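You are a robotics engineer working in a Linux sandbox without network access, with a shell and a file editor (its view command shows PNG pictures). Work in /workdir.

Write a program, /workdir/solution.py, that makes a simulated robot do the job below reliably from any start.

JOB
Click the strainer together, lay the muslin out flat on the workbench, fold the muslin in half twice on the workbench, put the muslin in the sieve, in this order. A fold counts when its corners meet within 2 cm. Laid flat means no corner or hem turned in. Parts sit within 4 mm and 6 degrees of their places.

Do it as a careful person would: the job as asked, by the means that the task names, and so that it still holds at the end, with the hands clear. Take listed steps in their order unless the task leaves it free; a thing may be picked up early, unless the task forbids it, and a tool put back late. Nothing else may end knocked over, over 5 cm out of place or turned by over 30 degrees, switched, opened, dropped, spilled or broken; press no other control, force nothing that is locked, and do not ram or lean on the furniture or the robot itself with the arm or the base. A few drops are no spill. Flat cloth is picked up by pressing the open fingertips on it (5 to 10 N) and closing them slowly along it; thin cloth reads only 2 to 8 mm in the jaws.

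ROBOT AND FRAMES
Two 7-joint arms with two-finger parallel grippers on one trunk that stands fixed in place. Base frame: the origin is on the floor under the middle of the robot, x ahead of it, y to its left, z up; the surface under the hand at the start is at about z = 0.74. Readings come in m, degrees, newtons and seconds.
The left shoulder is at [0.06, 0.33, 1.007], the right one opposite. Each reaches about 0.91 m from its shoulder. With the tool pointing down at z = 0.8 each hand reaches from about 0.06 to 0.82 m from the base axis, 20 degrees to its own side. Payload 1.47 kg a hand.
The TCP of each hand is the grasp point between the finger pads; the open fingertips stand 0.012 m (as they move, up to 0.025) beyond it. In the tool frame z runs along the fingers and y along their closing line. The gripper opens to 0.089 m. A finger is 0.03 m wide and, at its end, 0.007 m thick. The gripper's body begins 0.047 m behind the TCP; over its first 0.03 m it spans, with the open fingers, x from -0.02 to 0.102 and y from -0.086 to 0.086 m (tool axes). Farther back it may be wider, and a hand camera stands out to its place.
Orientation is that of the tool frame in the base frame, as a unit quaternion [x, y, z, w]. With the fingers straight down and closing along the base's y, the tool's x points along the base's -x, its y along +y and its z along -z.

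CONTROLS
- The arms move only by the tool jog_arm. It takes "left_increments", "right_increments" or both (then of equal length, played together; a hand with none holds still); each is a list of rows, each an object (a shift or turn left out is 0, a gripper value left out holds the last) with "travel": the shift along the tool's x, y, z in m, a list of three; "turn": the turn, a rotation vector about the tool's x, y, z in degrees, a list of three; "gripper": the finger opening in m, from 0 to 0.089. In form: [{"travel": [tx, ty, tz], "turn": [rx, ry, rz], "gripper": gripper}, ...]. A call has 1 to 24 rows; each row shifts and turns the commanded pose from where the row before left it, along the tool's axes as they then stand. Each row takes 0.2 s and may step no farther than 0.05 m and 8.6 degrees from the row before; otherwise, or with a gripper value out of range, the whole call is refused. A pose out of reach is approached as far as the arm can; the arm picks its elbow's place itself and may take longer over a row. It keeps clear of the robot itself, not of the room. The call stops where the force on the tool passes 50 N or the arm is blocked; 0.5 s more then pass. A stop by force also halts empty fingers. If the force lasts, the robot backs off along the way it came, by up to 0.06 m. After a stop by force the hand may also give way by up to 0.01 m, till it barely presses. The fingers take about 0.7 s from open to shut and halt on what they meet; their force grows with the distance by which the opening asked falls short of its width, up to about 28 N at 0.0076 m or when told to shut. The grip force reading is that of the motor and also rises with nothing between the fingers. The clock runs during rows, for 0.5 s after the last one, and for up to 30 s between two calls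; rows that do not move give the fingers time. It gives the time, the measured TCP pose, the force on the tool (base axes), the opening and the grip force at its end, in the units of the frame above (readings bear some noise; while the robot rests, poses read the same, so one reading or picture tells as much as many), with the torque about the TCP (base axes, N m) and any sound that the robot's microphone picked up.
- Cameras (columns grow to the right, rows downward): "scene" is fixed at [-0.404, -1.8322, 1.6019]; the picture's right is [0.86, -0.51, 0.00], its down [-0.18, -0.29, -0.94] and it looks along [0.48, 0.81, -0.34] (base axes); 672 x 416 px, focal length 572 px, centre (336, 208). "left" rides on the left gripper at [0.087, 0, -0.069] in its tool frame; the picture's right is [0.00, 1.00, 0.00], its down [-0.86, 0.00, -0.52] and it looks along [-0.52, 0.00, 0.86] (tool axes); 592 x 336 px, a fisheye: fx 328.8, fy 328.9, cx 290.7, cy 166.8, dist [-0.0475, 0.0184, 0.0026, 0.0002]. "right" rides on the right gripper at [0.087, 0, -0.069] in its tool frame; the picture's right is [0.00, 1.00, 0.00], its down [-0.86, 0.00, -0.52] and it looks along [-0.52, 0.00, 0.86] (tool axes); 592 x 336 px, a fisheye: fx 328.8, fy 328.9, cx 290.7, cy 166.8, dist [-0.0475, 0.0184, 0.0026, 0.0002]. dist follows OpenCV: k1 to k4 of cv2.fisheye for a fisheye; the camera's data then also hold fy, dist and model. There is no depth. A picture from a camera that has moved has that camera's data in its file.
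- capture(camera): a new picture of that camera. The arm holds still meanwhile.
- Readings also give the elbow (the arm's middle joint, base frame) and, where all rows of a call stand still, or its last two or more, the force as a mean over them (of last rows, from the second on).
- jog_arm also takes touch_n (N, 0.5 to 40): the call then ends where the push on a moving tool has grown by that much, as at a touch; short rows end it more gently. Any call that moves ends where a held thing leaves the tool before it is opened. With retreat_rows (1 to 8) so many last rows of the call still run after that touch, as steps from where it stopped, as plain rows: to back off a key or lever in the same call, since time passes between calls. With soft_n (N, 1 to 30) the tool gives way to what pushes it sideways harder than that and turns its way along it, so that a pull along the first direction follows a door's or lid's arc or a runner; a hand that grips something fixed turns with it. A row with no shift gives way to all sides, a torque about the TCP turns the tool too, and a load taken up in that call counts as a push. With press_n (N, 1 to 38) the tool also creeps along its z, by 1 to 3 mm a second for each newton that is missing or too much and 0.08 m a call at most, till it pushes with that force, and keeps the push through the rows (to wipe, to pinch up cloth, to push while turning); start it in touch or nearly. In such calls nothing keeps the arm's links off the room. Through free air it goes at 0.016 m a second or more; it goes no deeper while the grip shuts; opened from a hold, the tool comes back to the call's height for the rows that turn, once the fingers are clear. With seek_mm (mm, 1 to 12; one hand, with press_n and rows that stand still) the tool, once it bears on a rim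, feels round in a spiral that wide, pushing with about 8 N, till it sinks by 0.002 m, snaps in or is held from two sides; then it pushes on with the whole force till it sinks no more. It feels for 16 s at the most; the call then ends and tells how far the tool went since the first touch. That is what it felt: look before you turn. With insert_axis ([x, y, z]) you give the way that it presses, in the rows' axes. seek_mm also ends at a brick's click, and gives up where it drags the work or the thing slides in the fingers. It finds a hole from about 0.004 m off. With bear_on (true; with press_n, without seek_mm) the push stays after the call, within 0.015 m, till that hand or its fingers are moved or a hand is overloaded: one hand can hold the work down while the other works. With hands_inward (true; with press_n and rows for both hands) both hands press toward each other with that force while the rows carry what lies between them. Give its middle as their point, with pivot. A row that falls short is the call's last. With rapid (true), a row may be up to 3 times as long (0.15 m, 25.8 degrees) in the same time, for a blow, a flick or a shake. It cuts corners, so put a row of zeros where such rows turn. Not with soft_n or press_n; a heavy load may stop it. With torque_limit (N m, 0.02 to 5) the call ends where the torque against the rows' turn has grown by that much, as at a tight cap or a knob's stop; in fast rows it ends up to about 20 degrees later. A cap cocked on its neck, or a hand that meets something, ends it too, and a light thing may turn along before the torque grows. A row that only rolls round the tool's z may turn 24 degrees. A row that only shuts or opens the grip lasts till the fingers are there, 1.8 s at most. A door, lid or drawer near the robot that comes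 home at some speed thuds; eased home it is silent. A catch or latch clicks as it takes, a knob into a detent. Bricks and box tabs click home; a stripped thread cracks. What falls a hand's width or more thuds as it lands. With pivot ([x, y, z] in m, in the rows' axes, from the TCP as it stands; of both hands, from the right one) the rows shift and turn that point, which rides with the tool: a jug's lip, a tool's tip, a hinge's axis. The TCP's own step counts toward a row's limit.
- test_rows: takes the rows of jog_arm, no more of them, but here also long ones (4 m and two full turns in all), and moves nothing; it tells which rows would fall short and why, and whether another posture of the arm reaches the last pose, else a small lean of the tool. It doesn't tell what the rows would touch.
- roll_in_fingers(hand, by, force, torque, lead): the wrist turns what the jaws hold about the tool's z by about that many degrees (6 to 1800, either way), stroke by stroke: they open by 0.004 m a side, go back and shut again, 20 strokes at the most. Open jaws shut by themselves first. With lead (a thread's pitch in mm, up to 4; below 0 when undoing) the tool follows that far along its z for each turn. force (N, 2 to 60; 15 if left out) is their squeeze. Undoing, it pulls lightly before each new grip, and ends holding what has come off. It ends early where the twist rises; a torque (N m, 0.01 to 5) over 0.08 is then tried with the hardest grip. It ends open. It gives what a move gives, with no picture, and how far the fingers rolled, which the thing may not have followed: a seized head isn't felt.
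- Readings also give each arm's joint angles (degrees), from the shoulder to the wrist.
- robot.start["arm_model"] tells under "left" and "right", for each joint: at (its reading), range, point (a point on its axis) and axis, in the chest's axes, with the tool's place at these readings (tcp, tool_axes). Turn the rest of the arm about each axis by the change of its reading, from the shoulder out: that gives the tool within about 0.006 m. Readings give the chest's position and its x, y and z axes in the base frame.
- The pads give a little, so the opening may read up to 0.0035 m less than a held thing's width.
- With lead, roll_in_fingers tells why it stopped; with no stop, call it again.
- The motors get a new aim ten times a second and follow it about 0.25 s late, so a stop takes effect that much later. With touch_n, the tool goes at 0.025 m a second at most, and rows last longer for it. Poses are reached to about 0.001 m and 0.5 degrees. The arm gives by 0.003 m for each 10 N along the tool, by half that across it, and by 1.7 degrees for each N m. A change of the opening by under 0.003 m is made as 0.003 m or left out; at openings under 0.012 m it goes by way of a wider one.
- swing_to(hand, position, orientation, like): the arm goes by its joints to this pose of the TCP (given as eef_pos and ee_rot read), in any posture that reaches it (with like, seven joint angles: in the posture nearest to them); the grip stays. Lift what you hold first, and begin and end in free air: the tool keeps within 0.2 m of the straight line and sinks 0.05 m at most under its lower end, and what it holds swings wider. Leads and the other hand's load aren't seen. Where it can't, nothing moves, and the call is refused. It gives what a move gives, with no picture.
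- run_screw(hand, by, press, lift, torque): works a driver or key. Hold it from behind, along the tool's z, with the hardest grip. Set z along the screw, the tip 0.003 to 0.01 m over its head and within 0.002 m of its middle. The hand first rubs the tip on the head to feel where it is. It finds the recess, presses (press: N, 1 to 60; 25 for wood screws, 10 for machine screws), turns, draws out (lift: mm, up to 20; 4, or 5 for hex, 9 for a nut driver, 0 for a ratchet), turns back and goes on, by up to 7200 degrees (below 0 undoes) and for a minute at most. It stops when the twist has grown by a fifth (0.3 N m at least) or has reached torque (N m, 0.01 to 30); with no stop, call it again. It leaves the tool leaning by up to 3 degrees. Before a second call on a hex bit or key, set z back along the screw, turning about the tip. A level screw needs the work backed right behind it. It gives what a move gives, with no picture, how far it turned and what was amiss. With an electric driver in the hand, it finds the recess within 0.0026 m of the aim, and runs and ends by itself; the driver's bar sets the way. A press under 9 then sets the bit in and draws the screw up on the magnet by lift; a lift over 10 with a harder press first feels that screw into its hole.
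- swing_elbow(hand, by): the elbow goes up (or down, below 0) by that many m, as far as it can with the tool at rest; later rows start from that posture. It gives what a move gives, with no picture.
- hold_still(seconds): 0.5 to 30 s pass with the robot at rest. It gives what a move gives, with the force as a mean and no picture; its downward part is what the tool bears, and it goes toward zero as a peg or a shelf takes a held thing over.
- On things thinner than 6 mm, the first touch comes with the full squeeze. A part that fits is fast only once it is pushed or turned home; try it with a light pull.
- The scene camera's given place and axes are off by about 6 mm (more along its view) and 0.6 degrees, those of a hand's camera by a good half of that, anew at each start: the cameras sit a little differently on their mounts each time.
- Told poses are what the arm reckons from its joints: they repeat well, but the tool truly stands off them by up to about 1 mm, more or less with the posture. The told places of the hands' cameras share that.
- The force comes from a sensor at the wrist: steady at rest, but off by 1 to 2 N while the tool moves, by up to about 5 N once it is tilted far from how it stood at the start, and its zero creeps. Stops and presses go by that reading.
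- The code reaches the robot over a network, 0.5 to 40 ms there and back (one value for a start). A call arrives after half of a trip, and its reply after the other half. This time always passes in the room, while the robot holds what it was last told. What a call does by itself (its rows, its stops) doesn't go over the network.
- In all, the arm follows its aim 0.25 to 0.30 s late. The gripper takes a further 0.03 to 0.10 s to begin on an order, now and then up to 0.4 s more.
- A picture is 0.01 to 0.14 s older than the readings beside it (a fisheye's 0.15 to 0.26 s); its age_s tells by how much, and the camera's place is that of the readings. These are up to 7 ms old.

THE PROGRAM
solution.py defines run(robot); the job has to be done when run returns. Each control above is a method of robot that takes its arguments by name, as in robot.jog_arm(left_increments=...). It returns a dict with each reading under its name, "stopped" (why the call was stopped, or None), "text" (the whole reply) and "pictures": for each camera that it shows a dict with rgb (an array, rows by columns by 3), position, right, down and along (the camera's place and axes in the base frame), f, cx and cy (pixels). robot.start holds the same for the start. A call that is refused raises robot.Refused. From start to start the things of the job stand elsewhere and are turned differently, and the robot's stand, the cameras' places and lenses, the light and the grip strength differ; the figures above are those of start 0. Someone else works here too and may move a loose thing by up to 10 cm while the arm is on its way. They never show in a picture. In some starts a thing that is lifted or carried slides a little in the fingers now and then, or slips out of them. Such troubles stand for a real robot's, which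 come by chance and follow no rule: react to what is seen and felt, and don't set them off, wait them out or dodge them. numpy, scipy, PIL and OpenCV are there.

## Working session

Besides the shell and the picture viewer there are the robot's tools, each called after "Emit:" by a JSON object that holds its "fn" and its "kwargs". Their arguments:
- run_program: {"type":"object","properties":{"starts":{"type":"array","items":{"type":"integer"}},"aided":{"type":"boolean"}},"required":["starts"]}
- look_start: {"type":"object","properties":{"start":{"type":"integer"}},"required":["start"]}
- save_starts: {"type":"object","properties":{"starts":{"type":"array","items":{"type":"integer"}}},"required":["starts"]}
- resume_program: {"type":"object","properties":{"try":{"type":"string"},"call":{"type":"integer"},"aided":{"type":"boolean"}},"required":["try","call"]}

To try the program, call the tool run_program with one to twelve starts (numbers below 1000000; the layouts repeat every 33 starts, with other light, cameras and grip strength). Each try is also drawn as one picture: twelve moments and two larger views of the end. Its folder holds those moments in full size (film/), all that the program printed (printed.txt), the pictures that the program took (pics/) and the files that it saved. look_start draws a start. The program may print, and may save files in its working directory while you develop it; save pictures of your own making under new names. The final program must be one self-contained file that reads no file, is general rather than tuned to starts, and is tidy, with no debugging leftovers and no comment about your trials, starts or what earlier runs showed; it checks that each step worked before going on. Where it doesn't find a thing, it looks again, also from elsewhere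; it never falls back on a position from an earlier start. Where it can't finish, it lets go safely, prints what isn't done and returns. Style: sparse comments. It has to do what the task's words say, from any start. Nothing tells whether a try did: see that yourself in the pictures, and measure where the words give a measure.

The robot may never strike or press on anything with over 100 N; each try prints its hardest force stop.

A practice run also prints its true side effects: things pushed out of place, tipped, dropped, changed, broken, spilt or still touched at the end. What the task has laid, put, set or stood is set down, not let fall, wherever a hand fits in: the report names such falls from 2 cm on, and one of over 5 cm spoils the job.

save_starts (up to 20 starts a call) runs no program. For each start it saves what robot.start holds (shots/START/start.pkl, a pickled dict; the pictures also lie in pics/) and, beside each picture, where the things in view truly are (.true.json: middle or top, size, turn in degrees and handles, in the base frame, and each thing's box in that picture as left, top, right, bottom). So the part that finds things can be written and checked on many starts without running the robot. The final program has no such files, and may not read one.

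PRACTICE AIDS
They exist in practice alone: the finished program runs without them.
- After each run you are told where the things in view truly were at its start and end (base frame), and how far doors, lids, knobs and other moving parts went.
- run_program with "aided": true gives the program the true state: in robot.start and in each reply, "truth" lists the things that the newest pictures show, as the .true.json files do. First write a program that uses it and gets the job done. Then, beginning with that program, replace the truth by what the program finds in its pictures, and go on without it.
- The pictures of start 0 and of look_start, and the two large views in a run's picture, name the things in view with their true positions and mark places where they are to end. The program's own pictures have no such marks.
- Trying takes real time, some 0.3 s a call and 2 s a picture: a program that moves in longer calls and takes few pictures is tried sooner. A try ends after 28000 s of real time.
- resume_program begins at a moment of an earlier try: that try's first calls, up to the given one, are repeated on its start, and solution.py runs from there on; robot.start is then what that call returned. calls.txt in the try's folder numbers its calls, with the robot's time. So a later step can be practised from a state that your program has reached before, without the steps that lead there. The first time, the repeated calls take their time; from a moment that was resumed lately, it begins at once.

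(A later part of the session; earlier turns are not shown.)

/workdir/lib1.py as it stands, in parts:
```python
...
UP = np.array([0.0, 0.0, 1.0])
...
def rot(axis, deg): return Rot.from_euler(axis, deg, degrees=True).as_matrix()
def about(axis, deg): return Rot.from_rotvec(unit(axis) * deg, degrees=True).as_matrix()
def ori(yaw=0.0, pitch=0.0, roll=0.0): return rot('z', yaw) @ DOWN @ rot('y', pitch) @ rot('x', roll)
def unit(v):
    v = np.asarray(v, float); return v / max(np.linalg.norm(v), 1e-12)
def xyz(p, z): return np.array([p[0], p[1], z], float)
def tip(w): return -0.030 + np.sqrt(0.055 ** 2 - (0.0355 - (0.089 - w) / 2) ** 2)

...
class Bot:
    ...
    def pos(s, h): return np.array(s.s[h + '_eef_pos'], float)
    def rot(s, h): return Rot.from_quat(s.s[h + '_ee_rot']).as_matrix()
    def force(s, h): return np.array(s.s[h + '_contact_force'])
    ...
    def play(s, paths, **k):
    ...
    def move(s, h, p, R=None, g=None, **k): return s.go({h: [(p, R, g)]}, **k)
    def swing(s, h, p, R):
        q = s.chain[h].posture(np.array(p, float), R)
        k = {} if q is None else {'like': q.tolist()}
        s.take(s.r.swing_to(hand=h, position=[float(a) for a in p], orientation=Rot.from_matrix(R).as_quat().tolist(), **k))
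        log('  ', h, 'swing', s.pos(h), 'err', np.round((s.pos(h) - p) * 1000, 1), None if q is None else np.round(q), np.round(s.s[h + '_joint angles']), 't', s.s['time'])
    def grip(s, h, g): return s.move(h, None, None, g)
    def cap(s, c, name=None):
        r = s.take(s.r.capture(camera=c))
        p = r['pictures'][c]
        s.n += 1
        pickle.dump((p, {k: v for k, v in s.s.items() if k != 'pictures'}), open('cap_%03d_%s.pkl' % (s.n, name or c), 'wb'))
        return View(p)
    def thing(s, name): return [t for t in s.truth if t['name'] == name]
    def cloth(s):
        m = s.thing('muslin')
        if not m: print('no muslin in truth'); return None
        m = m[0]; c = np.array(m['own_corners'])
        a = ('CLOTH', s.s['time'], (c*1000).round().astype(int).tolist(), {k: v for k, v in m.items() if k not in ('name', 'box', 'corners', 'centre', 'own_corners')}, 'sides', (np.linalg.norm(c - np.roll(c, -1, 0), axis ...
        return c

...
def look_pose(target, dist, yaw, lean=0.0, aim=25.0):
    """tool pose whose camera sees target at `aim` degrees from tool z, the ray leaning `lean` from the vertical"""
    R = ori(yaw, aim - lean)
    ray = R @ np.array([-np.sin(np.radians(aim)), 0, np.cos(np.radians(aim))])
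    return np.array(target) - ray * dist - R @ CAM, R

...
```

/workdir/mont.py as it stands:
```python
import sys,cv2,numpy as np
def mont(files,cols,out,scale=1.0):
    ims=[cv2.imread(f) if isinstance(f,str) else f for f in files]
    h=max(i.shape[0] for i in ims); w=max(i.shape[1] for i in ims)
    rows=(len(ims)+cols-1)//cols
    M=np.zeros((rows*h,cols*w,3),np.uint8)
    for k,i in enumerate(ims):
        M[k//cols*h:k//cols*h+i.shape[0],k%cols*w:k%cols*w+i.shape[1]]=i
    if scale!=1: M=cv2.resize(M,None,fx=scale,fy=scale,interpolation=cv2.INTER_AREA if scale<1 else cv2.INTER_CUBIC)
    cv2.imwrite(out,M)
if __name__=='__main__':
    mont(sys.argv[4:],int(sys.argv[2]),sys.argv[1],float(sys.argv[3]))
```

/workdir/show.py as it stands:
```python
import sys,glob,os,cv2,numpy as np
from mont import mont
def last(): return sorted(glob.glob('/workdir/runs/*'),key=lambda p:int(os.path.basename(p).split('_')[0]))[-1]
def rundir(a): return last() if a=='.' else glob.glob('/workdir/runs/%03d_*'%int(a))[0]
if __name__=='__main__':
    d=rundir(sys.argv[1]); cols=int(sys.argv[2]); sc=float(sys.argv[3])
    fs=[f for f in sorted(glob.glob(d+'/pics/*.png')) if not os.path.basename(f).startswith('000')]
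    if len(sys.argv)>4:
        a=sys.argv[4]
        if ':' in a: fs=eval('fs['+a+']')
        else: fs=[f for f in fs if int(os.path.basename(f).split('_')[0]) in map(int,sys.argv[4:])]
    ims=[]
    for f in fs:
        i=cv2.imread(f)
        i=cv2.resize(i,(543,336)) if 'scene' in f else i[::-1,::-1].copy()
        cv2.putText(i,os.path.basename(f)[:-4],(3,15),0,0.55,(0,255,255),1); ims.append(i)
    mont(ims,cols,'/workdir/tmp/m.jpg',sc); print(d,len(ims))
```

Emit:
{"fn": "resume_program", "kwargs": {"try": "014_start7", "call": 95, "aided": true}}

```text
start 7: the program ran to its end; ended at 164 s after 25 calls; force stops 0; side effects: none; picture: runs/016_start7/film.png
truly, at the start (base frame, m): catch basin middle [0.373, -0.278, 0.758], turned -96.0 degrees; mesh tray middle [0.542, 0.324, 0.773], turned -176.0 degrees; drain plug middle [0.372, 0.362, 0.766], turned 169.0 degrees; stand leg middle [0.347, 0.491, 0.79], turned -60.0 degrees; stand leg middle [0.313, 0.399, 0.79], turned -170.0 degrees; stand leg middle [0.281, 0.35, 0.79], turned -53.0 degrees; stand leg middle [0.336, 0.25, 0.79], turned 113.0 degrees; muslin middle [0.611, -0.288, 0.76], its own corners [[0.703, -0.225, 0.741], [0.667, -0.337, 0.741], [0.616, -0.435, 0.761], [0.49, -0.223, 0.759]], 33% lying open; workbench top [0.63, 0.3, 0.74], turned -90.0 degrees; sieve top [0.542, 0.324, 0.767], turned -176.0 degrees; strainer board middle [0.451, 0.353, 0.751], turned -99.0 degrees; strainer leaflet middle [0.808, 0.068, 0.873], turned -90.0 degrees
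truly, at the end (base frame, m): catch basin middle [0.452, -0.351, 0.758], turned -90.0 degrees; mesh tray middle [0.542, 0.324, 0.773], turned -176.0 degrees; drain plug middle [0.372, 0.362, 0.766], turned 169.0 degrees; stand leg middle [0.347, 0.491, 0.79], turned -60.0 degrees; stand leg middle [0.313, 0.399, 0.79], turned -170.0 degrees; stand leg middle [0.281, 0.35, 0.79], turned -53.0 degrees; stand leg middle [0.336, 0.25, 0.79], turned 113.0 degrees; muslin middle [0.372, 0.028, 0.751], its own corners [[0.285, -0.013, 0.741], [0.296, -0.057, 0.745], [0.297, -0.05, 0.742], [0.301, -0.051, 0.741]], 24% lying open; workbench top [0.63, 0.3, 0.74], turned -90.0 degrees; sieve top [0.542, 0.324, 0.767], turned -176.0 degrees; strainer board middle [0.451, 0.353, 0.751], turned -99.0 degrees; strainer leaflet middle [0.808, 0.068, 0.873], turned -90.0 degrees
CLOTH 133.7 [[287, 173, 742], [282, -150, 749], [287, -149, 741], [286, 175, 741]] {'top_z': 0.757, 'lies_open': 0.5} sides [323   9 324   2] 0.0396 0.0883
CLOTH 150.8 [[284, 142, 743], [282, -131, 749], [287, -132, 741], [287, 153, 741]] {'top_z': 0.774, 'lies_open': 0.43} sides [273   9 285  12] 0.0036 0.0883
CLOTH 152.6 [[275, 99, 741], [282, -89, 751], [285, -91, 741], [283, 114, 741]] {'top_z': 0.84, 'lies_open': 0.33} sides [188  11 205  17] 0.0032 0.0883
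CLOTH 154.4 [[297, 44, 765], [297, -3, 752], [293, 18, 749], [295, 22, 747]] {'top_z': 0.919, 'lies_open': 0.07} sides [49 22  5 28] 0.0032 0.0883
CLOTH 156.1 [[300, -42, 763], [298, -88, 751], [295, -68, 748], [298, -64, 746]] {'top_z': 0.919, 'lies_open': 0.07} sides [48 20  5 28] 0.0032 0.0883
CLOTH 157.8 [[301, -26, 742], [299, -96, 741], [298, -65, 742], [300, -65, 741]] {'top_z': 0.874, 'lies_open': 0.12} sides [70 31  2 39] 0.0032 0.0883
CLOTH 159.6 [[298, -30, 741], [299, -93, 743], [299, -69, 742], [302, -70, 741]] {'top_z': 0.821, 'lies_open': 0.21} sides [63 24  3 40] 0.0032 0.0883
CLOTH 161.2 [[285, -13, 741], [296, -56, 745], [297, -50, 742], [301, -51, 741]] {'top_z': 0.787, 'lies_open': 0.24} sides [45  7  4 41] 0.0032 0.0883
CLOTH 163.8 [[285, -13, 741], [296, -57, 745], [297, -50, 742], [301, -51, 741]] {'top_z': 0.775, 'lies_open': 0.24} sides [46  8  4 41] 0.0252 0.0883
```

```bash
cd /workdir && python3 show.py . 4 0.7 2:; tail -1 runs/016*/calls.txt
```

```text
/workdir/runs/016_start7 11
120 163.8 s capture
```

View /workdir/tmp/m.jpg

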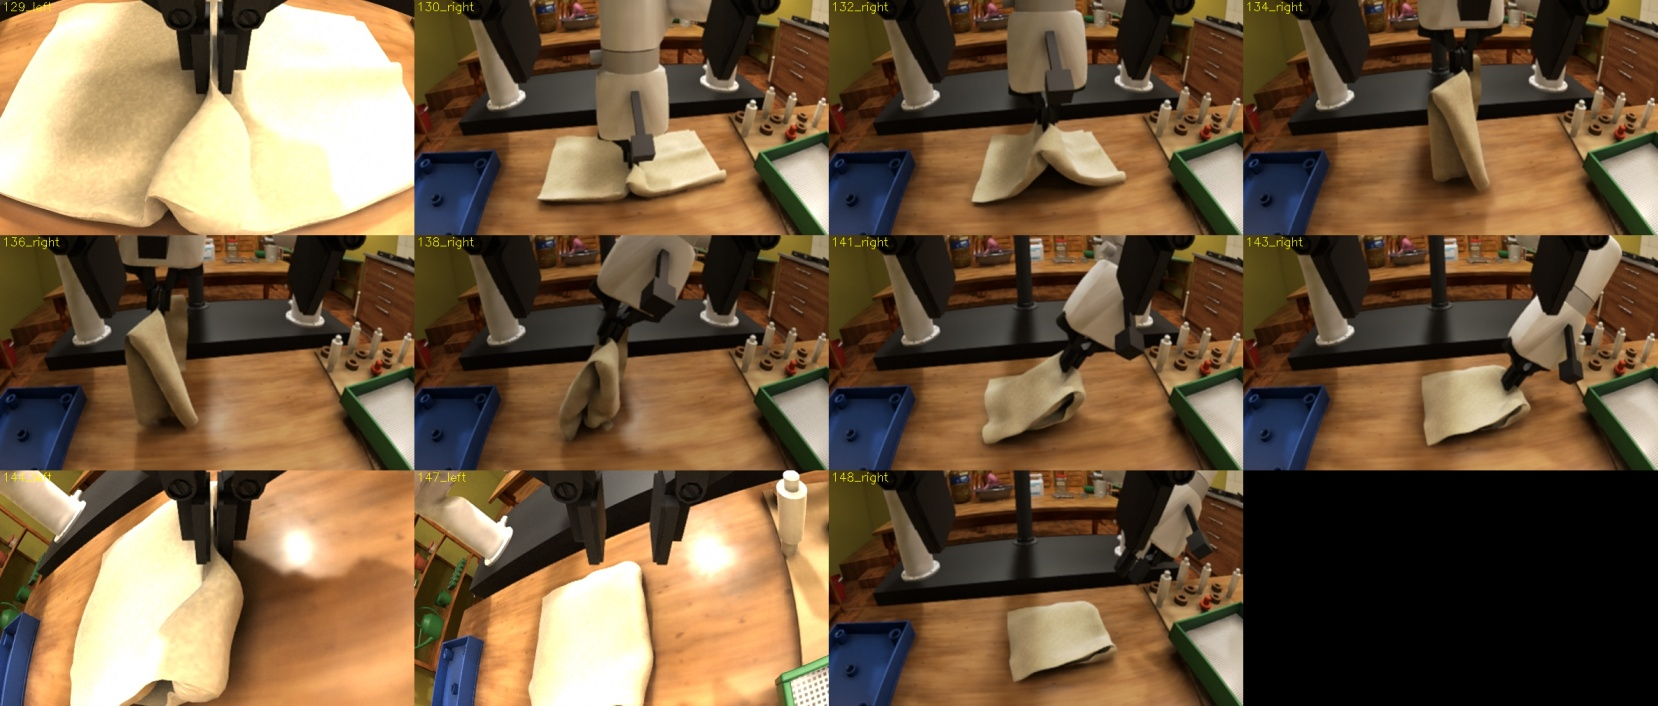

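```bash
cd /workdir && cat > e2.py <<'E'
def run(robot):
    b = Bot(robot)
    b.cap('right'); c = b.cloth()
    b.move('right', *look_pose([0.37, 0.0, 0.80], 0.36, -170, 60), 0.089)
    h = 'left'
    b.swing(h, [0.32, 0.1, 0.9], ori(180))
    # d_in, d_out (pad positions inside of the end edge), side offset, roll, force
    tests = [(30, -3, 20, 0, 7), (30, -3, 20, 3, 7), (38, -3, 20, 0, 10), (38, -3, 20, 2.5, 10), (45, 6, 20, 0, 10), (45, 6, 20, 0, 5), (25, -3, 20, 3, 15), (25, -3, 20, 0, 15)]
    for k, (din, dout, side, roll, n) in enumerate(tests):
        i, j, s = ((0, 3, -1), (1, 2, 1))[k % 2]
        C = (c[i][:2] + c[j][:2]) / 2
        w = (din - dout) / 1000
        xy = C + [side / 1000, s * (din + dout) / 2000]
        R = about([1, 0, 0], s * roll) @ ori(180)
        b.move(h, xyz(xy, 0.84), R, w)
        b.move(h, xyz(xy, 0.74 + tip(w) + 0.008), R, w)
        b.move(h, xyz(xy, 0.74 + tip(w) - 0.01), R, w, touch_n=3, step=0.002)
        P, R = b.pos(h), b.rot(h)
        b.play({h: [(P, R, w)] * 3}, press_n=n)
        m0 = (b.pos(h)[2] - tip(w) - 0.74, b.s[h + '_moment'], b.s[h + '_contact_force'])
        P, R = b.pos(h), b.rot(h)
        b.play({h: [(P, R, g) for g in np.linspace(w, 0, int(w / 0.004) + 1)[1:]] + [(P, R, 0)] * 2}, press_n=n)
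        g = b.s[h + '_opening']; P = b.pos(h)
        b.move(h, P + [0, s * 0.01, 0.05]); b.cap(h); c1 = np.array(b.thing('muslin')[0]['own_corners'])
        rel = (c1[[i, j]] - b.pos(h)) * [1, s, 1]
        b.move(h, P + UP * 0.01); b.grip(h, 0.04); b.move(h, P + UP * 0.07); b.cap(h)
        c2 = np.array(b.thing('muslin')[0]['own_corners'])
        print(din, dout, side, roll, n, 'z %.4f' % m0[0], m0[1:], '-> g', g, 'rel', (rel * 1000).round().astype(int).tolist(), 'after', ((c2[i] - c2[j]) * 1000).round().astype(int).tolist(), b.thing('muslin')[0]['lies_open'])
        c = c2
E
cat lib1.py e2.py > solution.py
```

```text
(no output)
```

Emit:
{"fn": "resume_program", "kwargs": {"try": "014_start7", "call": 95, "aided": true}}

```text
start 7: the program ran to its end; ended at 293 s after 95 calls; force stops 0; side effects: none; picture: runs/017_start7/film.png
truly, at the start (base frame, m): catch basin middle [0.373, -0.278, 0.758], turned -96.0 degrees; mesh tray middle [0.542, 0.324, 0.773], turned -176.0 degrees; drain plug middle [0.372, 0.362, 0.766], turned 169.0 degrees; stand leg middle [0.347, 0.491, 0.79], turned -60.0 degrees; stand leg middle [0.313, 0.399, 0.79], turned -170.0 degrees; stand leg middle [0.281, 0.35, 0.79], turned -53.0 degrees; stand leg middle [0.336, 0.25, 0.79], turned 113.0 degrees; muslin middle [0.611, -0.288, 0.76], its own corners [[0.703, -0.225, 0.741], [0.667, -0.337, 0.741], [0.616, -0.435, 0.761], [0.49, -0.223, 0.759]], 33% lying open; workbench top [0.63, 0.3, 0.74], turned -90.0 degrees; sieve top [0.542, 0.324, 0.767], turned -176.0 degrees; strainer board middle [0.451, 0.353, 0.751], turned -99.0 degrees; strainer leaflet middle [0.808, 0.068, 0.873], turned -90.0 degrees
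truly, at the end (base frame, m): catch basin middle [0.452, -0.351, 0.758], turned -90.0 degrees; mesh tray middle [0.542, 0.324, 0.773], turned -176.0 degrees; drain plug middle [0.372, 0.362, 0.766], turned 169.0 degrees; stand leg middle [0.347, 0.491, 0.79], turned -60.0 degrees; stand leg middle [0.313, 0.399, 0.79], turned -170.0 degrees; stand leg middle [0.281, 0.35, 0.79], turned -53.0 degrees; stand leg middle [0.336, 0.25, 0.79], turned 113.0 degrees; muslin middle [0.353, 0.034, 0.743], its own corners [[0.3, 0.202, 0.748], [0.258, -0.119, 0.742], [0.28, -0.13, 0.741], [0.283, 0.192, 0.741]], 48% lying open; workbench top [0.63, 0.3, 0.74], turned -90.0 degrees; sieve top [0.542, 0.324, 0.767], turned -176.0 degrees; strainer leaflet middle [0.808, 0.068, 0.873], turned -90.0 degrees
CLOTH 133.7 [[287, 173, 742], [282, -150, 749], [287, -149, 741], [286, 175, 741]] {'top_z': 0.757, 'lies_open': 0.5} sides [323   9 324   2] 0.0396 0.0883
30 -3 20 0 7 z 0.0015 ([-0.18, 0.09, -0.03], [-1.4, -0.4, 7.4]) -> g 0.0048 rel [[-14, 0, -25], [-23, -32, -72]] after [1, 2, 12] 0.49
30 -3 20 3 7 z 0.0639 ([-0.01, -0.01, 0.0], [-0.1, 0.1, 0.1]) -> g 0.0 rel [[-23, -81, -91], [-18, -81, -99]] after [-6, 0, 8] 0.49
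38 -3 20 0 10 z 0.0008 ([-0.24, 0.03, -0.04], [-1.8, -1.5, 8.8]) -> g 0.0019 rel [[-20, 0, 3], [-18, -34, -71]] after [3, 6, 15] 0.48
38 -3 20 2.5 10 z 0.0621 ([0.01, -0.03, -0.01], [-0.2, -0.1, -0.1]) -> g 0.0 rel [[-25, -70, -79], [-18, -73, -88]] after [-7, 3, 9] 0.48
45 6 20 0 10 z 0.0016 ([0.0, 0.09, 0.0], [-2.8, 0.3, 10.9]) -> g 0.004 rel [[-14, -4, -27], [-23, -31, -70]] after [7, -15, 3] 0.47
45 6 20 0 5 z 0.0016 ([0.01, -0.04, 0.01], [-0.2, 1.1, 5.7]) -> g 0.0024 rel [[-1, -19, -64], [-16, -47, -73]] after [-15, 9, 6] 0.48
25 -3 20 3 15 z 0.0011 ([0.15, 0.12, -0.02], [-0.2, 2.2, 12.8]) -> g 0.0019 rel [[-6, -21, -39], [-23, -24, -68]] after [17, 10, 7] 0.48
25 -3 20 0 15 z 0.0577 ([0.01, -0.02, 0.0], [-0.1, -0.2, 0.0]) -> g 0.0 rel [[-33, -41, -65], [-11, -53, -66]] after [-22, 11, 1] 0.48
```

```bash
cd /workdir && python3 show.py . 4 0.6 2:
```

```text
/workdir/runs/017_start7 16
```

View /workdir/tmp/m.jpg

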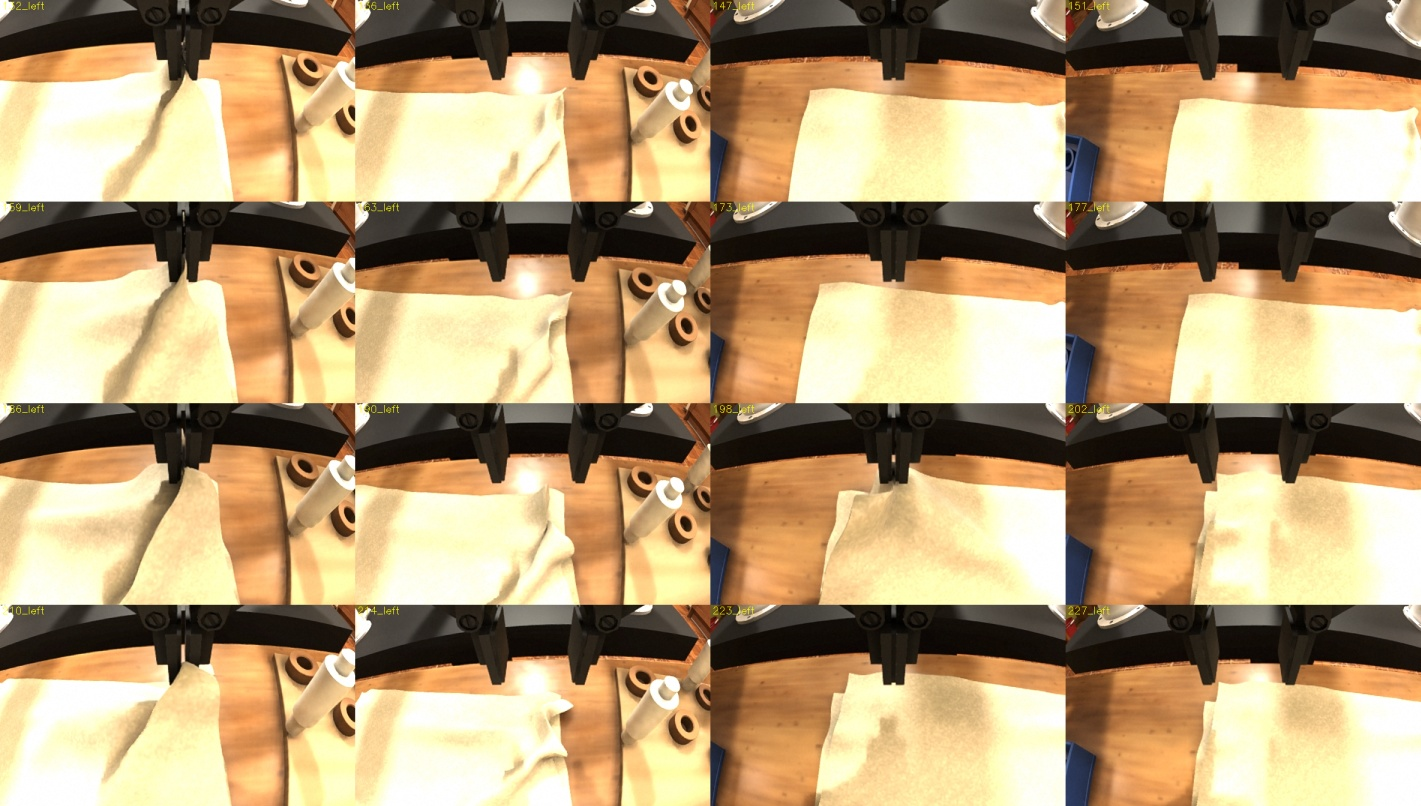

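```bash
cd /workdir && grep '!!' runs/017*/log.txt | sort | uniq -c | cut -c1-250; cat > e2.py <<'E'
def run(robot):
    b = Bot(robot)
    b.cap('right'); c = b.cloth()
    b.move('left', [0.35, 0.35, 1.0])
    h = 'right'
    def rep(tag):
        b.move(h, b.pos(h) + UP * 0.08); b.cap(h); c2 = np.array(b.thing('muslin')[0]['own_corners'])
        print(tag, 'moved', ((c2 - c)[:, :2] * 1000).round().astype(int).tolist(), 'gaps', ((c2[0] - c2[3]) * 1000).round(), ((c2[1] - c2[2]) * 1000).round(), b.thing('muslin')[0]['lies_open'])
        return c2
    w = 0.089
    for n, d, turn in ((1.5, (0.04, 0), 0), (5, (0.0, -0.04), 0), (1.5, (0, 0.0), 20), (3, (0, 0.02), -20)):
        e = unit(c[3] - c[2])[:2]; a = np.degrees(np.arctan2(e[1], e[0])) - 90
        xy = c[:, :2].mean(0) + np.array([e[1], -e[0]]) * 0.08
        R = ori(-180 + a)
        b.move(h, xyz(xy, 0.84), R, w)
        b.move(h, xyz(xy, 0.74 + tip(w) + 0.008), R, w)
        b.move(h, xyz(xy, 0.74 + tip(w) - 0.01), R, w, touch_n=1.5, step=0.001)
        P, R = b.pos(h), b.rot(h)
        b.play({h: [(P, R)] * 2 + [(P + xyz(d, 0) * f, rot('z', turn * f) @ R) for f in np.linspace(0, 1, 9)[1:]]}, press_n=n)
        c = rep('slide %s %s %s F %s' % (n, d, turn, b.force(h)))
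    e = unit(c[3] - c[2])[:2]; a = np.degrees(np.arctan2(e[1], e[0])) - 90
    xy = c[:, :2].mean(0) + np.array([e[1], -e[0]]) * 0.19
    R = ori(-180 + a)
    b.move(h, xyz(xy, 0.84), R, w)
    b.move(h, xyz(xy, 0.74 + tip(w) + 0.008), R, w)
    b.move(h, xyz(xy, 0.74 + tip(w) - 0.01), R, w, touch_n=1.5, step=0.001)
    P, R = b.pos(h), b.rot(h)
    b.play({h: [(P, R)] * 2 + [(P + np.array([-0.10, 0, 0]) * f, R) for f in np.linspace(0, 1, 15)[1:]]}, press_n=1.5)
    b.cap(h)
    c = rep('push')
E
cat lib1.py e2.py > solution.py
```

```text
      3    !! ["stopped in row 5 (left hand): the force on the tool changed by as much as was asked; the commanded pose now lies on the row's line, as far along as the tool got"]
      2    !! ["stopped in row 6 (left hand): the force on the tool changed by as much as was asked; the commanded pose now lies on the row's line, as far along as the tool got"]
      1    !! ['left hand out of reach, approached as far as the arm can: row 1 (row 1: the arm would meet the other arm; short by 0.028 m and 0.0 degrees)']
      1    !! ['left hand out of reach, approached as far as the arm can: row 1 (row 1: the arm would meet the other arm; short by 0.036 m and 0.0 degrees)']
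      1    !! ['left hand out of reach, approached as far as the arm can: row 1 (row 1: the arm would meet the other arm; short by 0.039 m and 0.0 degrees)']
      1    !! ['left hand out of reach, approached as far as the arm can: row 2 (row 2: the arm would meet the other arm; short by 0.014 m and 0.0 degrees)']
      1    !! ['left hand out of reach, approached as far as the arm can: row 2 (row 2: the arm would meet the other arm; short by 0.024 m and 0.0 degrees)']
      1    !! ['left hand out of reach, approached as far as the arm can: row 7 (row 7: the arm would meet the other arm; short by 0.011 m and 0.0 degrees)']
      1    !! ['left hand out of reach, approached as far as the arm can: row 7 (row 7: the arm would meet the other arm; short by 0.021 m and 0.0 degrees)']
      1    !! ['left hand out of reach, approached as far as the arm can: row 7 (row 7: the arm would meet the other arm; short by 0.04 m and 0.0 degrees)']
      1    !! ['left hand out of reach, approached as far as the arm can: row 8 (row 8: the arm would meet the other arm; short by 0.027 m and 0.0 degrees)']
      1    !! ['right hand out of reach, approached as far as the arm can: row 3 (row 3: the arm is stretched; short by 0.015 m and 5.0 degrees)']
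```

Emit:
{"fn": "resume_program", "kwargs": {"try": "014_start7", "call": 95, "aided": true}}

```text
start 7: the program ran to its end; ended at 177 s after 33 calls; force stops 0; side effects: none; picture: runs/018_start7/film.png
truly, at the start (base frame, m): catch basin middle [0.373, -0.278, 0.758], turned -96.0 degrees; mesh tray middle [0.542, 0.324, 0.773], turned -176.0 degrees; drain plug middle [0.372, 0.362, 0.766], turned 169.0 degrees; stand leg middle [0.347, 0.491, 0.79], turned -60.0 degrees; stand leg middle [0.313, 0.399, 0.79], turned -170.0 degrees; stand leg middle [0.281, 0.35, 0.79], turned -53.0 degrees; stand leg middle [0.336, 0.25, 0.79], turned 113.0 degrees; muslin middle [0.611, -0.288, 0.76], its own corners [[0.703, -0.225, 0.741], [0.667, -0.337, 0.741], [0.616, -0.435, 0.761], [0.49, -0.223, 0.759]], 33% lying open; workbench top [0.63, 0.3, 0.74], turned -90.0 degrees; sieve top [0.542, 0.324, 0.767], turned -176.0 degrees; strainer board middle [0.451, 0.353, 0.751], turned -99.0 degrees; strainer leaflet middle [0.808, 0.068, 0.873], turned -90.0 degrees
truly, at the end (base frame, m): catch basin middle [0.452, -0.351, 0.758], turned -90.0 degrees; mesh tray middle [0.542, 0.324, 0.773], turned -176.0 degrees; drain plug middle [0.372, 0.362, 0.766], turned 169.0 degrees; stand leg middle [0.347, 0.491, 0.79], turned -60.0 degrees; stand leg middle [0.313, 0.399, 0.79], turned -170.0 degrees; stand leg middle [0.281, 0.35, 0.79], turned -53.0 degrees; stand leg middle [0.336, 0.25, 0.79], turned 113.0 degrees; muslin middle [0.38, -0.008, 0.746], its own corners [[0.313, 0.159, 0.741], [0.312, -0.172, 0.749], [0.315, -0.172, 0.741], [0.314, 0.16, 0.741]], 41% lying open; workbench top [0.63, 0.3, 0.74], turned -90.0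 degrees; sieve top [0.542, 0.324, 0.767], turned -176.0 degrees; strainer board middle [0.451, 0.353, 0.751], turned -99.0 degrees; strainer leaflet middle [0.808, 0.068, 0.873], turned -90.0 degrees
CLOTH 133.7 [[287, 173, 742], [282, -150, 749], [287, -149, 741], [286, 175, 741]] {'top_z': 0.757, 'lies_open': 0.5} sides [323   9 324   2] 0.0396 0.0883
slide 1.5 (0.04, 0) 0 F [-0.4  0.3  1.1] moved [[37, -2], [37, 2], [36, 2], [37, -2]] gaps [ 1. -2.  1.] [-4. -1.  8.] 0.5
slide 5 (0.0, -0.04) 0 F [0.2 1.3 3.8] moved [[3, -35], [1, -38], [1, -38], [3, -35]] gaps [ 1. -2.  1.] [-4. -1.  8.] 0.49
slide 1.5 (0, 0.0) 20 F [ 0.2 -0.2  2.2] moved [[-42, -26], [49, -17], [47, -16], [-42, -26]] gaps [ 1. -2.  1.] [-2. -2.  8.] 0.5
slide 3 (0, 0.02) -20 F [-0.1 -0.7  3. ] moved [[42, 46], [-48, 34], [-46, 32], [42, 45]] gaps [ 1. -1.  1.] [-4.  0.  8.] 0.49
push moved [[-14, 3], [-9, -3], [-10, -3], [-12, 3]] gaps [-1. -1.  0.] [-3.  0.  8.] 0.41
```

```bash
cd /workdir && python3 show.py . 3 0.7 2:
```

```text
/workdir/runs/018_start7 6
```

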